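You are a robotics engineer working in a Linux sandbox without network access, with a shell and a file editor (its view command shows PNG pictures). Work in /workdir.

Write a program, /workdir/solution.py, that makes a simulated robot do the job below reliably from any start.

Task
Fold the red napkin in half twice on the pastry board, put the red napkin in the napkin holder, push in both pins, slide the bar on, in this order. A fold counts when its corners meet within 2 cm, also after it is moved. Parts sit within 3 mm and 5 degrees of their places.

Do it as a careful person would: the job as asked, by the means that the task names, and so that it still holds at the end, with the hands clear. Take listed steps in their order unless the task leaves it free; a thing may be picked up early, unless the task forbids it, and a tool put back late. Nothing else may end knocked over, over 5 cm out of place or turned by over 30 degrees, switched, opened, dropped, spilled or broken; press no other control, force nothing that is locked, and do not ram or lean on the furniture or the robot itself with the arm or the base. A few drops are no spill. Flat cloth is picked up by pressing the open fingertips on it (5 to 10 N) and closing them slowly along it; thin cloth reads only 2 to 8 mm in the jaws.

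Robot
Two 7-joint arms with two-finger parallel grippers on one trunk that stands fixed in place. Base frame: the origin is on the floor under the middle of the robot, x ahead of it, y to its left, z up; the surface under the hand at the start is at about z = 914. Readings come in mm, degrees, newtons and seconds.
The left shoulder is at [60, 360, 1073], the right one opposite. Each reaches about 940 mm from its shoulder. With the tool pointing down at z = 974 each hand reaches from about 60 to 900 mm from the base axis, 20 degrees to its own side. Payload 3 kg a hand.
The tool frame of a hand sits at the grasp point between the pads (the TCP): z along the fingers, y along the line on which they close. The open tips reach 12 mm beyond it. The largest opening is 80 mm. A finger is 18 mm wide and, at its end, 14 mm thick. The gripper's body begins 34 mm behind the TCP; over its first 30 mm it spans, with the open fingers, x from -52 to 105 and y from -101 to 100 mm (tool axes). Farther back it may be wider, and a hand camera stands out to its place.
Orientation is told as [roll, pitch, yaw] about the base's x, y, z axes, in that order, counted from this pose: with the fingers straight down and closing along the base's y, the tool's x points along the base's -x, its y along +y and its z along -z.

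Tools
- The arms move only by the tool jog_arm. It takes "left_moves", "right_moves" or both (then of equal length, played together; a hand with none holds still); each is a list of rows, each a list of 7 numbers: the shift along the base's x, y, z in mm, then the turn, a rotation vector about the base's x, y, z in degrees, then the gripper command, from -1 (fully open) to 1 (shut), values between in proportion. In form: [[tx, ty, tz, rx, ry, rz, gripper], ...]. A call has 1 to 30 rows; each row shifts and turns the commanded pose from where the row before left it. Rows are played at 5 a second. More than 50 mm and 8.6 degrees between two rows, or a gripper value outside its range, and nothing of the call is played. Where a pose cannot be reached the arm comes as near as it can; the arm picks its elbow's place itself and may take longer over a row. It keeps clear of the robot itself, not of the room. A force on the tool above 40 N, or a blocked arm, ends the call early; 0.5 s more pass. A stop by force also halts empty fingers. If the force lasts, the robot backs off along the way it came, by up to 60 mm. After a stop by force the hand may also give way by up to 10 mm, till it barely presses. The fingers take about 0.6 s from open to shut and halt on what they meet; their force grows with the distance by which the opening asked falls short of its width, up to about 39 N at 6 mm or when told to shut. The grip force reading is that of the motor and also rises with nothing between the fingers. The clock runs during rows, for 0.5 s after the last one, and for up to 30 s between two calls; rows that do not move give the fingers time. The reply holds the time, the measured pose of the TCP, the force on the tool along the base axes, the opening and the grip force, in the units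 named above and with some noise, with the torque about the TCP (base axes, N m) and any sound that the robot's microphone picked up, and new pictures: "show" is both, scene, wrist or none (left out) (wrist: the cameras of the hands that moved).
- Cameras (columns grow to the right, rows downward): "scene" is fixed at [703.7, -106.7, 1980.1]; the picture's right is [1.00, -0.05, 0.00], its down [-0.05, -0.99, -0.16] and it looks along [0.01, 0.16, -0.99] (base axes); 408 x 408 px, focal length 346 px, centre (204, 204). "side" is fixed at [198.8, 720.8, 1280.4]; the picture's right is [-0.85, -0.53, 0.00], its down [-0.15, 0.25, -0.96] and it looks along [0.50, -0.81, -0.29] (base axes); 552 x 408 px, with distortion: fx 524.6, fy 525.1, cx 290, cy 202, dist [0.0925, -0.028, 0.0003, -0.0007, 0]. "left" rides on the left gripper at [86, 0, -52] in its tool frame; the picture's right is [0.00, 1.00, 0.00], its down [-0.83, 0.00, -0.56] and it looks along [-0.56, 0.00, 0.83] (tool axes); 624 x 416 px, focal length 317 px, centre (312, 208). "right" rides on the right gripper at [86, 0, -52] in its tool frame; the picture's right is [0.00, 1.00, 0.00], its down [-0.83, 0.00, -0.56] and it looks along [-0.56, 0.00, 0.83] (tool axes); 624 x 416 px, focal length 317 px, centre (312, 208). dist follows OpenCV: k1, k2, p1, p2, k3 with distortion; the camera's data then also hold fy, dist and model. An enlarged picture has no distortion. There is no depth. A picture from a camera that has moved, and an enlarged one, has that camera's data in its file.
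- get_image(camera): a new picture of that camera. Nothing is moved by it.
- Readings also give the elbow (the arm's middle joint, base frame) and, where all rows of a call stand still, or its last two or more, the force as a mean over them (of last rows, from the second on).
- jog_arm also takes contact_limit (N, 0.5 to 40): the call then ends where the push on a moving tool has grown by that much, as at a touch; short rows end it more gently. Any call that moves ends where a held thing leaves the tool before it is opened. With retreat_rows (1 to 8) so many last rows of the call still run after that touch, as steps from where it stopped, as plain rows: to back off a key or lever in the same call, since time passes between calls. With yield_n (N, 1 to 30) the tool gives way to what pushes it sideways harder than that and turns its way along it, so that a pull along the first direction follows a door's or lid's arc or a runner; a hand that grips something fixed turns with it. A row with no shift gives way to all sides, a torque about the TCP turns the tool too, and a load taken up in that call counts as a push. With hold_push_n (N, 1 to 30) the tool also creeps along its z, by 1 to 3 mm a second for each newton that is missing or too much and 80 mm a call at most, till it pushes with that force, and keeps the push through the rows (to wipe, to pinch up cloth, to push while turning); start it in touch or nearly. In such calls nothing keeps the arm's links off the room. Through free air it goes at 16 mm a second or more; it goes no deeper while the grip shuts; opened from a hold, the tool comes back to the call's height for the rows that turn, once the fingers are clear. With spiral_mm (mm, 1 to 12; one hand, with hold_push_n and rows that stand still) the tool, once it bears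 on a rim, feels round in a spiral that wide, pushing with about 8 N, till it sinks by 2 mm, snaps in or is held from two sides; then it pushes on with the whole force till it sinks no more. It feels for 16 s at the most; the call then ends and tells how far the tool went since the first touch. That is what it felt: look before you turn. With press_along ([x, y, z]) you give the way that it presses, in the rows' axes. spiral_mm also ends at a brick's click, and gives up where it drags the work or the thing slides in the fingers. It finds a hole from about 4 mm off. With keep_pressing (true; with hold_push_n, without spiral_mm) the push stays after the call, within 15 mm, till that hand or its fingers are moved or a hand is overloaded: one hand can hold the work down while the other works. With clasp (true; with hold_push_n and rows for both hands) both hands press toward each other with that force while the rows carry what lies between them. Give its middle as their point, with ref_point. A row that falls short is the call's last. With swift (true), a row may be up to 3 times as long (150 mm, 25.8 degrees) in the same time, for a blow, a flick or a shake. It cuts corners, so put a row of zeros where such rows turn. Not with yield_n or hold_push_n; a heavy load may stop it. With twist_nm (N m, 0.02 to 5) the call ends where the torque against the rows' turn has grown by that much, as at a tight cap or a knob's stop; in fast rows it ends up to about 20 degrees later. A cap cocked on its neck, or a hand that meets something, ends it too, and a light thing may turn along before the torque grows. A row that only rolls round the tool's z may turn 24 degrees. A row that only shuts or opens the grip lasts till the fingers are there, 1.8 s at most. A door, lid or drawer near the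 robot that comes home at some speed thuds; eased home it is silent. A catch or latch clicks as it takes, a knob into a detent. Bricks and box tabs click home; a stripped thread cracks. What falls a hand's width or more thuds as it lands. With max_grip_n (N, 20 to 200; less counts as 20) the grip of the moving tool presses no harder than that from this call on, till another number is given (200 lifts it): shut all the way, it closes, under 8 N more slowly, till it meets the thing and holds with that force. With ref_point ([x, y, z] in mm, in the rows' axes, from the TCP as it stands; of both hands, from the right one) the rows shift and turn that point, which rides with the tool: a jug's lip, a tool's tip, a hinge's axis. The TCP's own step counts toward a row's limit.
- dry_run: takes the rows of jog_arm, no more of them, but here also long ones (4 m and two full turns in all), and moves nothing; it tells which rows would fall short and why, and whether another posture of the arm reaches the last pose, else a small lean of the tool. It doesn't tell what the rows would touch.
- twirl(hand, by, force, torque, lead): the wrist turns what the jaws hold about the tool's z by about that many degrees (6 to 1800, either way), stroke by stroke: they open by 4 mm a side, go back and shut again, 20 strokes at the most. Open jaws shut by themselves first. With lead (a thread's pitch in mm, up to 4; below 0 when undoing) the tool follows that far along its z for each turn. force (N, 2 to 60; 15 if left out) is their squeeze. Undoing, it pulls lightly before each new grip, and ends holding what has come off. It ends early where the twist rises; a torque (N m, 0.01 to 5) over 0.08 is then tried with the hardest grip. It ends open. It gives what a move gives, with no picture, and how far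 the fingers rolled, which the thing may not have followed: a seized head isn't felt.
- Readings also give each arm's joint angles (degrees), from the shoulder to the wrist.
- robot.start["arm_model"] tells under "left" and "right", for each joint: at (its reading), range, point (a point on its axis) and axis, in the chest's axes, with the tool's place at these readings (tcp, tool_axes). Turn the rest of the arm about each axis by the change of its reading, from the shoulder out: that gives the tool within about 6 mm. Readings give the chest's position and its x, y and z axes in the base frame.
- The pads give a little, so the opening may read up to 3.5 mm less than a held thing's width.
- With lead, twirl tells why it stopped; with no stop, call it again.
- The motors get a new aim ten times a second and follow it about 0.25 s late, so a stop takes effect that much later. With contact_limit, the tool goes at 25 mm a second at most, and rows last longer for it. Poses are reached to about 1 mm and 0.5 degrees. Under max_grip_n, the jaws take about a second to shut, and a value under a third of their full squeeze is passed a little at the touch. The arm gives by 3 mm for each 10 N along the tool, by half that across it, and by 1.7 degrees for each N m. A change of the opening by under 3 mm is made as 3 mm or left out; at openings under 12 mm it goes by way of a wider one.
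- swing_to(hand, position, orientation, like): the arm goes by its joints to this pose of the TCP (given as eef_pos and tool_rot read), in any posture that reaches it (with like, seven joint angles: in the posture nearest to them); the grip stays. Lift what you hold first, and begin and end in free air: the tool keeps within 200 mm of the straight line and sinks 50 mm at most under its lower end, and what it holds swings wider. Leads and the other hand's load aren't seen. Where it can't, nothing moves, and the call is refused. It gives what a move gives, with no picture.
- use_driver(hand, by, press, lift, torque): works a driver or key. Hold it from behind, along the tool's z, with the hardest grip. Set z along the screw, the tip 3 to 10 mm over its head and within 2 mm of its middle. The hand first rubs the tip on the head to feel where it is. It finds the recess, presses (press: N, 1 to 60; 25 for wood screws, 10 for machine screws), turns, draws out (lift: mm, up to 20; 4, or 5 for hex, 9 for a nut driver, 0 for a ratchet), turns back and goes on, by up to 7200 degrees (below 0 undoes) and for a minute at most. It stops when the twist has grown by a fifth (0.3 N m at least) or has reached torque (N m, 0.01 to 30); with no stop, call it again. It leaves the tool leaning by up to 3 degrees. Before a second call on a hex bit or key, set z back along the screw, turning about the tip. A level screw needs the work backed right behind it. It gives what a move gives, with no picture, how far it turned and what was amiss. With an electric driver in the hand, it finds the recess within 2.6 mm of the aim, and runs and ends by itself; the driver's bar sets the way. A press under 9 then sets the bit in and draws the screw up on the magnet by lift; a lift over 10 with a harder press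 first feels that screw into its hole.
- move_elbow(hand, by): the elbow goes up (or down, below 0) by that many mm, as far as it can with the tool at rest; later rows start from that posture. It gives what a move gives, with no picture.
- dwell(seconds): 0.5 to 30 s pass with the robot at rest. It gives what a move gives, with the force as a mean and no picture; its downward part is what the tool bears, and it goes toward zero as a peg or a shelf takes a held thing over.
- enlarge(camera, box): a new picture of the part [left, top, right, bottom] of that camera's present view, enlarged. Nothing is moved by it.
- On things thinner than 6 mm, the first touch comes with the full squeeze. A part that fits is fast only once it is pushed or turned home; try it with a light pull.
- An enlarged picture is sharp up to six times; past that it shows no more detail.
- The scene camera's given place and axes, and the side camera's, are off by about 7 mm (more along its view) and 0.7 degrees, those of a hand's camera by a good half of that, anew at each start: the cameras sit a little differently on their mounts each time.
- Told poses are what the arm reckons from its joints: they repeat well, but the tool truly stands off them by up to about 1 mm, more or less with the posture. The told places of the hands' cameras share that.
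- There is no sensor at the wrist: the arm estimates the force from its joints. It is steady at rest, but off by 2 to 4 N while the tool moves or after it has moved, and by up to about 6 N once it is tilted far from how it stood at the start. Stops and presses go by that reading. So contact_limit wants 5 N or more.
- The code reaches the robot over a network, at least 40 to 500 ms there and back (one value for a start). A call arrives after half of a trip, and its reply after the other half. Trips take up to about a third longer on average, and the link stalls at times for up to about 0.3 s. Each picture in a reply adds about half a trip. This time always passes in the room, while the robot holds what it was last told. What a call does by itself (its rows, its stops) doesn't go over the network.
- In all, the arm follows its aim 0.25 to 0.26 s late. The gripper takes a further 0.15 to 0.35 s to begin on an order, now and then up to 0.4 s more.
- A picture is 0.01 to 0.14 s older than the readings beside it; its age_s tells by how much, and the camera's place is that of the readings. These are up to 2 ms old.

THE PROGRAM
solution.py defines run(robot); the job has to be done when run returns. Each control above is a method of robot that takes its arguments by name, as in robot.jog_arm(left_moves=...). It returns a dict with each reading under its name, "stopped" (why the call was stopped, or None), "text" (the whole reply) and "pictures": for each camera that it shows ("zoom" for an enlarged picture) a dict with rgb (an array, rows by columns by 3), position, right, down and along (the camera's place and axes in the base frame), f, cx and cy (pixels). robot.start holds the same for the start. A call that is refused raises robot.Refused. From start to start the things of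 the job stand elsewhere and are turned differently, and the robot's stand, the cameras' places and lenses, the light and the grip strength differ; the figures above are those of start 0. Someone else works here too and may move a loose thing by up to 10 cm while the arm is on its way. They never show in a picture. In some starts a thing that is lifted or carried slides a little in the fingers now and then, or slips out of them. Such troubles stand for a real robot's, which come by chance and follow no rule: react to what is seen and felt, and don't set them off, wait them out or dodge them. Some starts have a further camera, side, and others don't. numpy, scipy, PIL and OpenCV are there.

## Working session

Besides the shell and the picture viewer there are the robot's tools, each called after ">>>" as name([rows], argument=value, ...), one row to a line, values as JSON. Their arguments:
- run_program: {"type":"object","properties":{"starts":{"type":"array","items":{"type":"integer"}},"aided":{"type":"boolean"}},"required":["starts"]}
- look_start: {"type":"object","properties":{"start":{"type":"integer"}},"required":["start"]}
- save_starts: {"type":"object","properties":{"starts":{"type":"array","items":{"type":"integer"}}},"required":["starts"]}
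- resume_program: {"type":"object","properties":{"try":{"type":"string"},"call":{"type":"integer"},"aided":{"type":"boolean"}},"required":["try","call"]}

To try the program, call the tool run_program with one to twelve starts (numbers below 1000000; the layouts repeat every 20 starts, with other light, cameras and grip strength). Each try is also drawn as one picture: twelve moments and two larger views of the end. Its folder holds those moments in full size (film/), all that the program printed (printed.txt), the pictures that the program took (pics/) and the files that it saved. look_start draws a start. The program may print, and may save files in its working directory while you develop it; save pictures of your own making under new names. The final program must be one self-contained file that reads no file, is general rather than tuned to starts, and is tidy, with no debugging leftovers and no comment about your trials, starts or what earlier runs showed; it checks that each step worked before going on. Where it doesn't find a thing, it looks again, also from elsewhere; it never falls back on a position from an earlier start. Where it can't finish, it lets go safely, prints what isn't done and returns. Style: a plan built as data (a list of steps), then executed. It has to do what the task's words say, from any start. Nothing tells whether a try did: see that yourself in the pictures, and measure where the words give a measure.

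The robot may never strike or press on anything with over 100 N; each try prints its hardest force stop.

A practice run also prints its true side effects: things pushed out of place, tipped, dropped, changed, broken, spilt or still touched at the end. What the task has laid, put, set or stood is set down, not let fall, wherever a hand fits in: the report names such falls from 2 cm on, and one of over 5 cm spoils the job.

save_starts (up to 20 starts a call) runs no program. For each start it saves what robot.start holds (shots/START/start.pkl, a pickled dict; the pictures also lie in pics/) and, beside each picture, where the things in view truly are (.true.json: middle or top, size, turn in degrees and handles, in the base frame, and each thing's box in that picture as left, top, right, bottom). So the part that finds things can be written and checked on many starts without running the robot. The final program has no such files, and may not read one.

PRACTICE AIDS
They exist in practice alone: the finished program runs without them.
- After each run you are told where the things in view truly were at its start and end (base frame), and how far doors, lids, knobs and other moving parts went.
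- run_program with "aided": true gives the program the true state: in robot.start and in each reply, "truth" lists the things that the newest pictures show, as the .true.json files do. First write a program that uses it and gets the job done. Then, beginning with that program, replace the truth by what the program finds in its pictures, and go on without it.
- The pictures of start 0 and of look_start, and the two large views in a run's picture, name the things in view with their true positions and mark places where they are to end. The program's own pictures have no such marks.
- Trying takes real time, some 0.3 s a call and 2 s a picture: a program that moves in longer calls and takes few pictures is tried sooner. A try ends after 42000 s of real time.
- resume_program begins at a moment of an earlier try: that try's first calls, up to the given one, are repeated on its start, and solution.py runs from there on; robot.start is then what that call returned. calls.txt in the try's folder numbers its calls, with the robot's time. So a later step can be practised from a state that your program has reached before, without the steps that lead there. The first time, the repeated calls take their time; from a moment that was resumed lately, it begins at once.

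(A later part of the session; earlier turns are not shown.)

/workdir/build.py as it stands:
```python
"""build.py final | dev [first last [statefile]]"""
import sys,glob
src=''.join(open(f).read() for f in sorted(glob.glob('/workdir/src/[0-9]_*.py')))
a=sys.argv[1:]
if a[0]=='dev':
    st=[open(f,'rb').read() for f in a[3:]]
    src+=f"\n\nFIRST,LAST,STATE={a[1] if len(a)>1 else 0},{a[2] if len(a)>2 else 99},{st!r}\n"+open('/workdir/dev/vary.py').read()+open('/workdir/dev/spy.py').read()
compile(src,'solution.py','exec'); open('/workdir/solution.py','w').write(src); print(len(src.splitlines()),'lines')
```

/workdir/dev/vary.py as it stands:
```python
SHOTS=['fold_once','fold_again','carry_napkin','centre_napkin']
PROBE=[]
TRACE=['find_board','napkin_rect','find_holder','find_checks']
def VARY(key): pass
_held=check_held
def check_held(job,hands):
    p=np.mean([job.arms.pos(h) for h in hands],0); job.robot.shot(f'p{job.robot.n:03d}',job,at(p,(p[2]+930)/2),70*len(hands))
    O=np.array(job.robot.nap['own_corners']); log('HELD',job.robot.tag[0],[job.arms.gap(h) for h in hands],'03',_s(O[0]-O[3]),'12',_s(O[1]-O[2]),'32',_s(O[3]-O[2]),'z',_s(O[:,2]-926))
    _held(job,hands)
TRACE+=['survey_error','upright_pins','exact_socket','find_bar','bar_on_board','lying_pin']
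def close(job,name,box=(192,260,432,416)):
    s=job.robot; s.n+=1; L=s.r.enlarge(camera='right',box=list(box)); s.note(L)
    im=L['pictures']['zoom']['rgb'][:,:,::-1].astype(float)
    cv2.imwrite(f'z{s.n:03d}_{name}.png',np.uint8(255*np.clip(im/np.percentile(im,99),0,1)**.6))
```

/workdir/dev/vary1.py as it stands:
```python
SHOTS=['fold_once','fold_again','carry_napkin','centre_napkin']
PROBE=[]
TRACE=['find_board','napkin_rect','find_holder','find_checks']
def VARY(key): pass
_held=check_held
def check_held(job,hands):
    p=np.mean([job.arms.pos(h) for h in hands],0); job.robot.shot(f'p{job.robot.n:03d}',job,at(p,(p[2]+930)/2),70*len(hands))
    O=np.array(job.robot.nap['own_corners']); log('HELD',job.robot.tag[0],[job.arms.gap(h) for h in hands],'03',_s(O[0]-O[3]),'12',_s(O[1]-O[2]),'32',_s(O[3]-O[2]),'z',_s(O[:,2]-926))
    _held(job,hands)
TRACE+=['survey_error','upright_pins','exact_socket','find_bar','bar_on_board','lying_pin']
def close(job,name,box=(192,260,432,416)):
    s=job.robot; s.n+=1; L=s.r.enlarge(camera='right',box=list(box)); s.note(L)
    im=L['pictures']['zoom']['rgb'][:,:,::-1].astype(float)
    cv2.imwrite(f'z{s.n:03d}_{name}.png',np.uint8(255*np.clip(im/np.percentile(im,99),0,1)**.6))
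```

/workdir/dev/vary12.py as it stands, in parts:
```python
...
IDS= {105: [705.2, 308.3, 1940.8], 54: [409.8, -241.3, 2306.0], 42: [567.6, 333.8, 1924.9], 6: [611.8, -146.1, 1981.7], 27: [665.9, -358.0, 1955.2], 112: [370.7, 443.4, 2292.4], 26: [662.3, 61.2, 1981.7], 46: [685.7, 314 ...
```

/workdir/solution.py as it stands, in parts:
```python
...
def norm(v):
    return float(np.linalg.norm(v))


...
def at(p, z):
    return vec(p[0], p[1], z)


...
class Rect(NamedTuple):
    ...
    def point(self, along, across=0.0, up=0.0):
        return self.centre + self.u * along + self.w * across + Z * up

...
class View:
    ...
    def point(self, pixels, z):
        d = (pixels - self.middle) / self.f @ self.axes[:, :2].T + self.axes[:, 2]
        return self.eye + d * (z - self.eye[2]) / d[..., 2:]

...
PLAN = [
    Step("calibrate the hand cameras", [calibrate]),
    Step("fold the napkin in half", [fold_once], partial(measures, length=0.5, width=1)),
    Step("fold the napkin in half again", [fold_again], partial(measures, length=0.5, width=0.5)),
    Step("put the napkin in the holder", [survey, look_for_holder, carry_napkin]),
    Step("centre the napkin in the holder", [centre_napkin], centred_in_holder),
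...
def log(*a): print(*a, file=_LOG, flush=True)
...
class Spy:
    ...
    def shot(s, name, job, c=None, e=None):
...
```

```bash
cd /workdir && cat src/4_cloth.py; cat dev/spy.py; cat dev/vary0.py; cat dev/res.py
```

```text
# ---------------------------------------------------------------- the job

class Job:
    """The robot, and what it has found out so far."""

    def __init__(self, robot):
        self.robot = robot
        self.arms = Arms(robot)
        self.mount = {h: np.zeros(6) for h in HANDS}
        self.stone = {}
        self.board = self.holder = self.napkin = None
        self.views = []         # the pictures of the last survey
        self.outline = None     # the napkin's edge in them
        self.surveyed = None    # the arms' reply at that time
        self.attempt = 0        # how often the present step has been tried before
        self.last_seen = None   # where the part of the present step was last known to be

    def view(self, hand):
        picture = self.robot.get_image(camera=hand)["pictures"][hand]
        view = partial(View, picture, self.arms.pose(hand), self.arms.gap(hand), self.mount[hand])
        if hand not in self.stone:
            self.stone[hand] = stone_tone(view())
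        return view(self.stone[hand])


def mirrored(hand, x, y, z, yaw, lean=0.0, azimuth=0.0):
    """A pose given for the left hand, as either hand takes it on its own side."""
    side = SIDE[hand]
    return vec(x, y * side, z), tool(yaw * side, lean, azimuth * side)


def aside(hand):
    return mirrored(hand, 600, 330, 1090, -90)


def reaching(hand, p, yaw, azimuth=None):
    """The most upright axes with that yaw in which a hand reaches a point."""
    azimuth = heading(p - SHOULDER[hand]) if azimuth is None else azimuth
    return tool(yaw, least_lean(hand, (p, yaw, azimuth)), azimuth)


def calibrate(job):
    views = {h: [] for h in HANDS}
    for pose in [(560, 230, 1150, 0), (660, 190, 1030, -60, 20, 120), (700, 210, 1060, -70),
                 (660, 190, 1020, -150)]:
        job.arms.move({h: mirrored(h, *pose) for h in HANDS})
        for hand in HANDS:
            views[hand].append(job.view(hand))
    job.mount = {h: fit_mount(views[h]) for h in HANDS}


# ---------------------------------------------------------------- the napkin

CLOTH_TCP = BOARD_TOP + TIP
HANG = 142      # the height at which a napkin held by its crease hangs clear of the board
# Legs (lean of the hand at the end, [(distance back, height), ...]) by which it is laid down.
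FIRST_LAY = [(12, [(0, HANG)]), (4, [(4, 132), (66, 116)]), (12, [(118, 72), (175, 8)])]
SECOND_LAY = [(0, [(0, HANG), (3, 131), (60, 118), (105, 114)]), (12, [(150, 68), (205, 8)])]


def look_at_board(job):
    for x, y, z in [(700, 130, 1130), (740, 170, 1230), (640, 230, 1230)]:
        job.arms.opening.update(dict.fromkeys(HANDS, 80))
        job.arms.move({h: mirrored(h, x, y, z, -90) for h in HANDS})
        views = [job.view(h) for h in HANDS]
        with suppress(Failed):
            job.board = find_board(views)
            return views
    raise Failed("the pastry board is not in view")


def survey(job):
    """The napkin as it lies on the board; it is looked at anew once the arms have moved."""
    if job.surveyed is not job.arms.reply:
        job.views = look_at_board(job)
        job.outline = napkin_outline(job.views, job.board)
        job.napkin = napkin_rect(job.outline, job.board.yaw)
        job.surveyed = job.arms.reply
    return job.napkin


def measures(job, length, width):
    """Whether the napkin's outline has these shares of its full size."""
    napkin = survey(job)
    return all(-27 < size - share * NAPKIN < 15
               for size, share in ((napkin.length, length), (napkin.width, width)))


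def check_unmoved(job, view):
    """A last look from close by, before the fingers go down on the napkin."""
    area = job.napkin._replace(length=job.napkin.length + 80, width=job.napkin.width + 80)
    if agreement(job.views, view, area) < 0.45:
        raise Failed("the napkin has been moved")


def survey_error(job, hand):
    """How far along the napkin the checks under a hand lie from where the survey put them."""
    view = job.view(hand)
    check_unmoved(job, view)
    under = Rect(at(job.arms.pos(hand), BOARD_TOP + 1), job.napkin.yaw, 120, 100)
    shifts = np.outer(np.arange(-5, 5.5, 0.5), under.u)
    return max(shifts, key=partial(agreement, job.views, view, under))


def check_held(job, hands):
    for hand in hands:
        if not job.arms.holds(hand):
            raise Failed(f"the {hand} hand holds nothing")


def pinch(job, hands):
    """Press the open fingertips on the cloth and shut them along it."""
    arms = job.arms
    arms.jaws(hands, 40)
    arms.press(dict.fromkeys(hands, 7.5), BOARD_TOP + 1)
    arms.jaws(hands, 0, rows=2)


def gather(job, hand):
    """Draw both layers up into a ridge, low enough to stand upright, and grip it by its sides."""
    arms = job.arms
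    touch = arms.press({hand: 9}, BOARD_TOP + 1)[hand]
    arms.play({hand: [arms.aim[hand]] * 9}, open_to=48)
    arms.move({hand: (at(arms.aim[hand][0], touch + 5), None)}, step=6)
    arms.jaws([hand], 0)


def hang_and_lay(job, way, grips, legs):
    """Lift a ridge till both halves hang, then lay them down as one, going back along a way.

    grips gives for each hand its place across the way and its axes.
    """
    arms = job.arms
    for lean, leg in legs:
        check_held(job, grips)
        arms.move({h: (*[way.point(-back, across, up) for back, up in leg],
                       turn(-lean * way.w) @ axes) for h, (across, axes) in grips.items()}, step=12)
    check_held(job, grips)
    arms.jaws(grips, 50)
    arms.shift(dict.fromkeys(grips, 50 * Z - 12 * way.u), step=15)


def on_middle_line(job, across):
    """A point halfway along the open napkin. An end that hangs off the board is no guide."""
    napkin, guesses = job.napkin, []
    margins = {end: job.board.margin(napkin.point(end * NAPKIN / 2, across)) for end in (-1, 1)}
    along, beside = ((job.outline - napkin.point(0, across)) @ np.c_[napkin.u, napkin.w]).T
    for end, margin in margins.items():
        middles = along[(np.abs(beside) < 40) & (end * along > 120)] - end * NAPKIN / 2
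        if middles.size and margin >= min(0, max(margins.values())):
            guesses.append(np.median(middles))
    if not guesses:
        raise Failed("the napkin's edge is not in view")
    return napkin.point(np.mean(guesses), across)


def fold_once(job):
    """Both hands lift the open napkin by the line across its middle."""
    if not measures(job, 1, 1):
        raise Failed("the napkin does not lie open")
    arms, board, napkin, inset = job.arms, job.board, job.napkin, 45
    arms.move({h: (on_middle_line(job, (napkin.width / 2 - inset) * SIDE[h]) + 55 * Z,
                   tool(napkin.yaw - 90 * SIDE[h])) for h in HANDS})
    arms.shift({h: survey_error(job, h) for h in HANDS})
    pinch(job, HANDS)
    arms.shift(dict.fromkeys(HANDS, 20 * Z), step=10)
    way = Rect(at(board.point(np.clip(805 - board.centre[0], 5, 60), 8), CLOTH_TCP), board.yaw)
    grips = {h: ((NAPKIN / 2 - inset - 1) * SIDE[h], tool(way.yaw - 90 * SIDE[h])) for h in HANDS}
    hang_and_lay(job, way, grips, FIRST_LAY)


def fold_again(job):
    """The right hand lifts the strip by its middle and lays the new crease toward the holder."""
    if not measures(job, 0.5, 1):
        raise Failed("the napkin does not lie folded in half")
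    arms, board, napkin = job.arms, job.board, job.napkin
    end = at(board.point(-70, -135), CLOTH_TCP)
    ways = [Rect(end + 205 * toward(yaw), yaw) for yaw in board.yaw + np.arange(90, 115)]
    way = next((w for w in ways if in_reach(RIGHT, w.point(0, 0, HANG), DOWN)), ways[-1])
    axes = reaching(RIGHT, napkin.point(10, 0, 135), napkin.yaw, napkin.yaw)
    arms.move({RIGHT: (napkin.point(10, 0, 45), axes), LEFT: aside(LEFT)})
    check_unmoved(job, job.view(RIGHT))
    gather(job, RIGHT)
    arms.shift({RIGHT: 110 * Z}, step=12)
    axes = reaching(RIGHT, way.point(0, 0, HANG), way.yaw - 90)
    hang_and_lay(job, way, {RIGHT: (0, axes)}, SECOND_LAY)


def slide_napkin(job, hand, centre, by, surface, end_yaw):
    """Press on the napkin's middle with open fingers, then shift and turn it as one piece."""
    arms = job.arms
    lean = least_lean(hand, (centre + 50 * Z, end_yaw, end_yaw))
    arms.opening[hand] = 80
    arms.move({hand: (at(job.napkin.centre, surface + 60), tool(end_yaw - by, lean)),
               OTHER[hand]: aside(OTHER[hand])})
    arms.press({hand: 8}, surface)
    goal = at(centre, arms.aim[hand][0][2])
    for yaw in (end_yaw - 0.45 * by, end_yaw):
        arms.move({hand: (goal, tool(yaw, lean))}, step=10, turn_step=6.5)
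    arms.shift({hand: 50 * Z})


def look_for_holder(job):
    """Find the holder with the right hand's camera. Gives the view that showed it."""
    middle = job.holder.centre if job.holder else vec(690, -325, 0)
    for x, y, z in [(0, -45, 1095), (0, -120, 1190), (-40, 20, 1190)]:
        job.arms.opening[RIGHT] = 80
        job.arms.move({RIGHT: (at(middle + vec(x, y, 0), z), tool(90)), LEFT: aside(LEFT)})
        view = job.view(RIGHT)
        with suppress(Failed):
            job.holder = find_holder([view])
            return view
    raise Failed("the napkin holder is not in view")


def carry_napkin(job):
    """Take the crease that faces the holder and draw the square in, low, so that it stays flat.

    One finger holds the layers down while the other turns the crease up against it.
    """
    arms, napkin, holder = job.arms, job.napkin, job.holder
    opening, flap = 32 + 4 * job.attempt, 18 + 4 * job.attempt
    pinned = napkin.point(0, flap - napkin.width / 2)
    arms.opening[RIGHT] = opening
    arms.move({RIGHT: (at(pinned - opening / 2 * napkin.w, CLOTH_TCP + 60),
                       tool(napkin.yaw, 3, napkin.yaw + 90))})
    check_unmoved(job, job.view(RIGHT))
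    touch = arms.press({RIGHT: 5}, BOARD_TOP + 3)[RIGHT]
    arms.attempt({RIGHT: (at(pinned - 7 * napkin.w, arms.aim[RIGHT][0][2]), None)}, 2, open_to=14)
    arms.attempt({RIGHT: (at(pinned - 6 * napkin.w, touch - 1), None)})
    arms.jaws([RIGHT], 0)
    check_held(job, [RIGHT])
    arms.move({RIGHT: (at(arms.aim[RIGHT][0] - 25 * napkin.w, CLOTH_TCP + 40), None)}, step=12)
    check_held(job, [RIGHT])
    end = holder.point(0, 10 - napkin.width / 2)
    way = [(110, CLOTH_TCP + 40), (30, CLOTH_TCP + 25), (0, HOLDER_FLOOR + TIP + 7)]
    arms.move({RIGHT: (*[at(end + y * holder.w, z) for y, z in way], tool(holder.yaw))}, step=16)
    check_held(job, [RIGHT])
    arms.jaws([RIGHT], 30)
    arms.shift({RIGHT: 50 * Z}, step=20)
    job.napkin = napkin._replace(centre=holder.centre)


def centred_in_holder(job):
    view = look_for_holder(job)
    holder = job.holder
    napkin = job.napkin = find_checks([view], holder.point(0, 0, 8), holder.yaw)
    return norm((napkin.centre - holder.centre)[:2]) < 18 and abs(napkin.yaw - holder.yaw) < 8


def centre_napkin(job):
    by = job.holder.yaw - job.napkin.yaw
    slide_napkin(job, RIGHT, job.holder.centre, by, HOLDER_FLOOR + 4, 90)




# ======== practice harness
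import time, pickle, traceback, sys
np.set_printoptions(precision=1, suppress=True, linewidth=250)
_LOG = open("log.txt", "w")
def log(*a): print(*a, file=_LOG, flush=True)
def _s(v): return ','.join(f"{x:.1f}".rstrip('0').rstrip('.') for x in v)
def _r(r): return None if r is None else f"[{_s(r.centre[:2])} yaw {r.yaw:.1f} {r.length:.0f}x{r.width:.0f}]"
class Spy:
    def __init__(s, r):
        s.r = r; s.Refused = r.Refused; s.n = 0; s.tag = 'x'; s.seen = {}; s.start = r.start
        if 'left_eef_pos' not in s.start: s.start = r.dwell(seconds=.5)
        s.cams = r.start.get('pictures', {}); s.note(r.start)
        if 'scene' not in s.cams:
            try: s.cams = r.get_image(camera='side')['pictures']
            except Exception: s.cams = r.get_image(camera='scene')['pictures']
    def note(s, L):
        T = {}
        for t in L.get('truth') or []:
            n = t['name']
            if n == 'red napkin': T[n] = ' '.join(_s(c) for c in t['own_corners']) + f" top {t['top_z']} open {t['lies_open']}"; s.nap = t
            elif n in ('brass pin', 'weight bar', 'pin block', 'bottle stopper'): T[n] = T.get(n, '') + f"{_s(t['centre'])} y{t['yaw']} t{t['tilt']}; "
            elif n in ('pastry board', 'napkin holder') and 'top' in t: T[n] = f"{_s(t['top'])} y{t['yaw']}"
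        for n, v in T.items():
            if s.seen.get(n) != v: log('      T', n, v)
        s.seen.update(T)
    def get_image(s, **k):
        s.n += 1; L = s.last = s.r.get_image(**k); s.note(L); return L
    def __getattr__(s, name):
        def call(**k):
            s.n += 1; t = time.time(); L = getattr(s.r, name)(**k)
            hs = [h for h in HANDS if h + '_moves' in k] or HANDS
            if 'left_eef_pos' in L:
                log(f"  #{s.n} t={L['t']:.1f}/{time.time()-t:.0f}", *[f"| {h[0]} {_s(L[h+'_eef_pos'])} r{_s(np.round(L[h+'_tool_rot']))} F{_s(L[h+'_contact_force'])} g{L[h+'_finger_gap']}" for h in hs], {a: b for a, b in k.items() if 'moves' not in a} or '', L['stopped'] or '')
            for ln in L['text'].splitlines():
                if not ln.startswith(('t:', 'left_', 'right_', 'chest', 'left joints allow', 'right joints allow', 'stops so far', 'hardest press')): log('   >>', ln[:260])
            if s.tag in PROBE and hasattr(s, 'nap') and name == 'jog_arm' and (L['right_finger_gap'] < 20 or s.shut):
                s.get_image(camera='right'); O = np.array(s.nap['own_corners']); log('PROBE', L['right_finger_gap'], ' '.join(_s(c) for c in (O - O[2])))
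            s.shut = L.get('right_finger_gap', 80) < 20
            return L
        return call
    def shot(s, name, job, c=None, e=None):
        cam = 'side' if 'side' in s.cams else 'scene'
        if cam not in s.cams: return s.get_image(camera='scene')
        p = s.cams[cam]; zs = (920, 960) if c is None else (c[2] - e / 2, c[2] + e / 2); c = job.napkin.centre if c is None else c; e = e or max(job.napkin.length, job.napkin.width) / 2 + 25
        d = np.array([[c[0] + x, c[1] + y, z] for x in (-e, e) for y in (-e, e) for z in zs]) - p['position']; z = d @ p['along']
        uv = np.c_[p['cx'] + p['f'] * (d @ p['right']) / z, p['cy'] + p['f'] * (d @ p['down']) / z]; h, w = p['rgb'].shape[:2]
        box = [int(x) for x in (*np.clip(uv.min(0), 0, [w - 20, h - 20]), *np.clip(uv.max(0), 20, [w, h]))]
        s.n += 1; L = s.r.enlarge(camera=cam, box=box); s.note(L)
        cv2.imwrite(f's_{name}.png', L['pictures']['zoom']['rgb'][:, :, ::-1])
_view = Job.view
def _v(job, hand):
    v = _view(job, hand); s = job.robot; name = f"v{s.n:03d}_{s.tag}_{hand[0]}"; log('    view', name)
    cv2.imwrite(name + '.png', v.rgb[:, :, ::-1])
    pickle.dump(dict(args=(s.last['pictures'][hand], job.arms.pose(hand), job.arms.gap(hand), job.mount[hand], job.stone[hand]), truth=s.last.get('truth'), board=job.board and tuple(job.board), holder=job.holder and tuple(job.holder)), open(name + '.pkl', 'wb'))
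    return v
Job.view = _v
def _trace(name):
    f = globals()[name]
    def g(*a, **k):
        try: r = f(*a, **k)
        except Failed as e: log('    ?', name, 'FAILED', e); raise
        log('    =', name, _r(r) if isinstance(r, Rect) else np.round(r, 1).tolist() if r is not None else None); return r
    globals()[name] = g
for _n in TRACE: _trace(_n)
def _wrap(action):
    name = getattr(action, '__name__', None) or action.func.__name__
    def g(job):
        s = job.robot; s.tag = name; log('ACT', name); _save(job)
        try:
            r = action(job)
            if isinstance(r, (bool, np.bool_)): log('GOAL', name, r, _r(job.napkin))
            return r
        except Exception as e: log('FAIL', name, repr(e), '' if isinstance(e, Failed) else traceback.format_exc()); raise
        finally:
            if name in SHOTS and job.napkin is not None and hasattr(s, 'nap'):
                s.shot(name, job); O = np.array(s.nap['own_corners'])
                D = np.linalg.norm(O[:, None] - O, axis=2)
                log('RES', name, f"03 {_s(O[0]-O[3])} 12 {_s(O[1]-O[2])}" if D.max() > 100 else f"spread {D.max():.0f} " + ' '.join(_s(c) for c in (O - O[2])))
    return g
_carry = carry_out
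def _save(job):
    pickle.dump({k: (('R',) + tuple(v) if isinstance(v, Rect) else v) for k, v in vars(job).items() if k not in ('robot', 'arms', 'surveyed', 'views')}, open(f'state_{job.robot.n}.pkl', 'wb'))
def carry_out(job, step):
    log('STEP', step.name, 'call', job.robot.n)
    return _carry(job, step._replace(actions=[_wrap(a) for a in step.actions], goal=step.goal and _wrap(step.goal)))
_run = run
def run(robot):
    global PLAN
    B = [t['top'] for t in robot.start.get('truth') or [] if t['name'] == 'pastry board' and 'top' in t]
    key = int(np.argmin(np.linalg.norm(np.array([(809,14),(807,-32),(792,6),(743,17),(716,43),(730,24),(807,-38),(784,-22),(794,11),(714,13),(730,17),(736,26),(786,19),(763,-20),(817,-31),(754,20),(787,7),(742,14),(775,18),(768,18)]) - B[0][:2], axis=1))) if B else 0
    if "IDS" in globals(): key = min(IDS, key=lambda k: norm(np.array(IDS[k]) - robot.start["pictures"]["scene"]["position"]))
    t0 = time.time(); VARY(key)
    if STATE:
        init = Job.__init__
        def again(job, r):
            sts = [{k: Rect(*v[1:]) if isinstance(v, tuple) and v[0] == 'R' else v for k, v in pickle.loads(b).items()} for b in STATE]
            if len(sts) > 1:
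                r.get_image(camera='scene'); sts.sort(key=lambda q: norm(q['napkin'].centre[:2] - r.nap['centre'][:2]))
            init(job, r); vars(job).update(sts[0])
        Job.__init__ = again
    PLAN = globals().get('TEST') or PLAN[FIRST:LAST]
    _run(Spy(robot)); log('END real', round(time.time() - t0))
SHOTS=[]
PROBE=[]
TRACE=['fit_mount','find_board','napkin_rect','agreement','find_holder','upright_pins','exact_socket','find_bar','bar_on_board','lying_pin','find_checks']
def VARY(key): pass
import re,glob,sys
for d in sorted(glob.glob(sys.argv[1])):
    o=[]
    for l in open(d+'/log.txt'):
        w=l.split()
        if l.startswith('VARY'): o.append(' '.join(w[1:]))
        elif l.startswith('FAIL'): o.append('FAIL '+l.split('(')[1][1:22])
        elif l.startswith('RES') and (len(sys.argv)<3 or w[1] in sys.argv[2:]):
            n=''.join(x[0] for x in w[1].split('_'))
            o.append(f"{n} {w[3]} {w[5]}" if w[2]=='03' else f"{n} [{w[3]}] {w[4]} {w[5]} {w[7]}")
    print(d[5:].replace('_start','/'),' | '.join(o))
```

```bash
cd /workdir && cat dev/ids.py; cat dev/lib.py; cat dev/h1.py; ls runs | tail -30; ls shots | tr '\n' ' '
```

```text
import glob,json,sys
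o={}
for s in map(int,sys.argv[1:]):
    f=(glob.glob(f'runs/*_start{s}/pics/000_scene.json')+glob.glob(f'shots/{s}/pics/*scene.json'))[0]
    o[s]=[round(x,1) for x in json.load(open(f))['position']]
print('IDS=',o)
import sys,pickle,glob,time
exec(''.join(open(f).read() for f in sorted(glob.glob('/workdir/src/[0-9]_*.py'))).replace('    if bar is None','    global BEST; BEST=(best,bar)\n    if bar is None'))
np.set_printoptions(precision=1,suppress=True,linewidth=200)
def load(f):
    d=pickle.load(open(f,'rb')); v=View(*d['args']); v.truth=d['truth'] or []; v.board=d['board'] and Rect(*d['board']); v.holder=d['holder'] and Rect(*d['holder']); v.pose=d['args'][1]; v.name=f.split('start')[1][:-4]; return v
def true(v,n,k='centre'): return [t for t in v.truth if t['name']==n and k in t]
def tr(f,*a,**k):
    try: return f(*a,**k)
    except Failed as e: return None
exec(open('/workdir/dev/lib.py').read())
import re,os
def bar2(view, expected):
    rough = find_bar(view, lambda p: BOARD_TOP, expected)
    middle = view.point(view.pixel(rough.centre + BAR_HEIGHT * Z), BOARD_TOP + BAR_HEIGHT)
    scale = (view.eye[2]-middle[2])/(view.eye[2]-rough.centre[2]-BAR_HEIGHT)
    def face(p):
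        return Rect(middle + at(p, 0), rough.yaw + p[2] / 2, BAR_LENGTH*scale+2*p[3], BAR_WIDTH)
    p, _ = fit_silhouette(view, lambda p: face(p).corners(), 4, any_contrast)
    return face(p), rough._replace(centre=middle,length=BAR_LENGTH*scale)
E1=[]
for d in sorted(glob.glob('runs/0[3-6]*')):
    fs=sorted(glob.glob(d+'/v*slide_bar_on_r.pkl'))
    for a,b in zip(fs,fs[1:]):
        va,vb=load(a),load(b)
        if va.pose[0][1]<-150 or vb.pose[0][1]>-150 or abs(va.pose[1][0,0]+1)>.1: continue
        t=true(va,'weight bar'); h=true(vb,'napkin holder','top')
        if not t or not h: continue
        c=np.array(t[0]['centre'],float); hc=np.array(h[0]['top'],float)
        try:
            old=bar_on_board(va,at(c,926)); new,rough=bar2(va,at(c,926))
            H=find_holder([vb]); s=[exact_socket(vb,at(H.point(e*116),940)) for e in (-1,1)]
        except Failed as e: print(a,e); continue
        es=turn(-90*Z)@((s[0]+s[1])/2-hc)
        r=[(x.centre-c-es)[:2] for x in (old,new,rough)]; E1.append(np.ravel(r))
        print(va.name[:8],d[5:8],'sock',es[:2],f'{norm(s[0]-s[1])/232*254:.1f}','old',r[0],'new',r[1],f'{new.length:.1f}','rough',r[2],f'{rough.length:.1f}', 'yaw',np.array([wrap(x.yaw-t[0]['yaw'],180)-heading(s[1]-s[0])+h[0]['yaw'] for x in (old,new,rough)]))
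E1=np.array(E1); print(E1.mean(0),E1.std(0))
063_start42
063_start46
063_start54
063_start6
063_start67
063_start7
064_start105
064_start107
064_start112
064_start122
064_start26
064_start27
064_start42
064_start46
064_start54
064_start6
064_start67
064_start7
065_start101
065_start105
065_start109
065_start150
065_start151
065_start152
065_start153
065_start155
065_start156
065_start158
065_start42
065_start54
0 1 10 11 12 13 14 15 16 17 18 19 2 3 300 301 302 303 304 305 306 307 308 309 310 311 312 313 314 315 316 317 318 319 4 5 6 7 8 9 
```

```bash
cd /workdir && cp -r src src_v10 && cp dev/vary1.py dev/vary.py && python3 dev/ids.py 101 151 152 153 42 150 156 >> dev/vary.py && cat >> dev/vary.py <<'EOF'
TRACE+=['same_end']
SHOTS=['fold_once','fold_again','carry_napkin','centre_napkin']
OFF={'along':0,'across':0}
def VARY(key): pass
def _set(robot):
    p=np.array(robot.start["pictures"]["scene"]["position"])
    k=[k for k in IDS if norm(np.array(IDS[k])-p)<0.3]
    k=k[0] if k else None
    OFF.update({101:{'along':3.5},151:{'across':3.5},152:{'along':8},153:{'across':7}}.get(k,{}))
    log('VARY',k,OFF)
_run0=run
def run(robot):
    _set(robot.r); _run0(robot)
_bob=bar_on_board
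def bar_on_board(view,expected):
    b=_bob(view,expected); o=OFF['along']; OFF['along']=0
    return b._replace(centre=b.point(o))
_slide=slide_bar_on
def slide_bar_on(job):
    global exact_socket
    e=exact_socket; o=OFF['across']; OFF['across']=0
    exact_socket=lambda v,g: e(v,g)+o*Y
    try: _slide(job)
    finally: exact_socket=e; job.robot.shot(f'bar{job.robot.n}',job,at(job.holder.centre,960),170)
PLAN[9]=PLAN[9]._replace(actions=[fetch_bar,grip_bar,slide_bar_on])
EOF
python3 build.py dev && tail -5 solution.py
```

```text
1483 lines
                r.get_image(camera='scene'); sts.sort(key=lambda q: norm(q['napkin'].centre[:2] - r.nap['centre'][:2]))
            init(job, r); vars(job).update(sts[0])
        Job.__init__ = again
    PLAN = globals().get('TEST') or PLAN[FIRST:LAST]
    _run(Spy(robot)); log('END real', round(time.time() - t0))Traceback (most recent call last):
  File "/workdir/dev/ids.py", line 4, in <module>
    f=(glob.glob(f'runs/*_start{s}/pics/000_scene.json')+glob.glob(f'shots/{s}/pics/*scene.json'))[0]
      ~~~~~~~~~~~~~~~~~~~~~~~~~~~~~~~~~~~~~~~~~~~~~~~~~~~~~~~~~~~~~~~~~~~~~~~~~~~~~~~~~~~~~~~~~~~~^^^
IndexError: list index out of range
```

>>> save_starts(starts=[101,151,152,153])

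```text
shots/101: start.pkl, pics/000_scene.true.json, pics/000_right.true.json, pics/000_left.true.json, pics/000_side.true.json
shots/151: start.pkl, pics/000_scene.true.json, pics/000_right.true.json, pics/000_left.true.json, pics/000_side.true.json
shots/152: start.pkl, pics/000_scene.true.json, pics/000_right.true.json, pics/000_left.true.json, pics/000_side.true.json
shots/153: start.pkl, pics/000_scene.true.json, pics/000_right.true.json, pics/000_left.true.json, pics/000_side.true.json
```

```bash
cd /workdir && ls runs/065_start101 | head -50 | tr '\n' ' '; ls runs/065_start101/pics | head; ls runs/064_start42/pics | head -3; df -h /workdir | tail -1
```

```text
calls.txt film.png log.txt printed.txt s_carry_napkin.png s_fold_again.png s_fold_once.png s_p025.png s_p027.png s_p029.png s_p031.png s_p047.png s_p049.png s_p051.png s_p069.png s_p071.png s_p073.png solution.py state_0.pkl state_115.pkl state_117.pkl state_119.pkl state_12.pkl state_122.pkl state_124.pkl state_142.pkl state_15.pkl state_159.pkl state_161.pkl state_163.pkl state_166.pkl state_168.pkl state_184.pkl state_203.pkl state_205.pkl state_35.pkl state_38.pkl state_55.pkl state_58.pkl state_60.pkl state_77.pkl state_79.pkl state_81.pkl state_97.pkl v002_calibrate_l.pkl v002_calibrate_l.png v003_calibrate_r.pkl v003_calibrate_r.png v005_calibrate_l.pkl v005_calibrate_l.png /dev/vda        252G  8.0G   74G  10% /ls: cannot access 'runs/065_start101/pics': No such file or directory
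ls: cannot access 'runs/064_start42/pics': No such file or directory
```

```bash
cd /workdir && cp dev/vary1.py dev/vary.py && python3 dev/ids.py 101 151 152 153 >> dev/vary.py && cat >> dev/vary.py <<'EOF'
TRACE+=['same_end']
OFF={'along':0,'across':0}
_run0=run
def run(robot):
    p=np.array(robot.start["pictures"]["scene"]["position"])
    k=[k for k in IDS if norm(np.array(IDS[k])-p)<0.3]
    k=k[0] if k else None
    OFF.update({101:{'along':3.5},151:{'across':3.5},152:{'along':8},153:{'across':7}}.get(k,{}))
    log('VARY',k,OFF); _run0(robot)
_bob=bar_on_board
def bar_on_board(view,expected):
    b=_bob(view,expected); o=OFF['along']; OFF['along']=0
    return b._replace(centre=b.point(o))
_slide=slide_bar_on
def slide_bar_on(job):
    global exact_socket
    e=exact_socket; o=OFF['across']; OFF['across']=0
    exact_socket=lambda v,g: e(v,g)+o*Y
    try: _slide(job)
    finally: exact_socket=e; job.robot.shot(f'bar{job.robot.n}',job,at(job.holder.centre,960),170)
PLAN[9]=PLAN[9]._replace(actions=[fetch_bar,grip_bar,slide_bar_on])
EOF
python3 build.py dev && grep -n IDS= solution.py
```

```text
1505 lines
1380:IDS= {101: [647.2, -127.7, 1999.8], 151: [694.4, -225.3, 1971.8], 152: [569.5, -106.4, 2022.0], 153: [677.0, 317.4, 1936.8]}
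```

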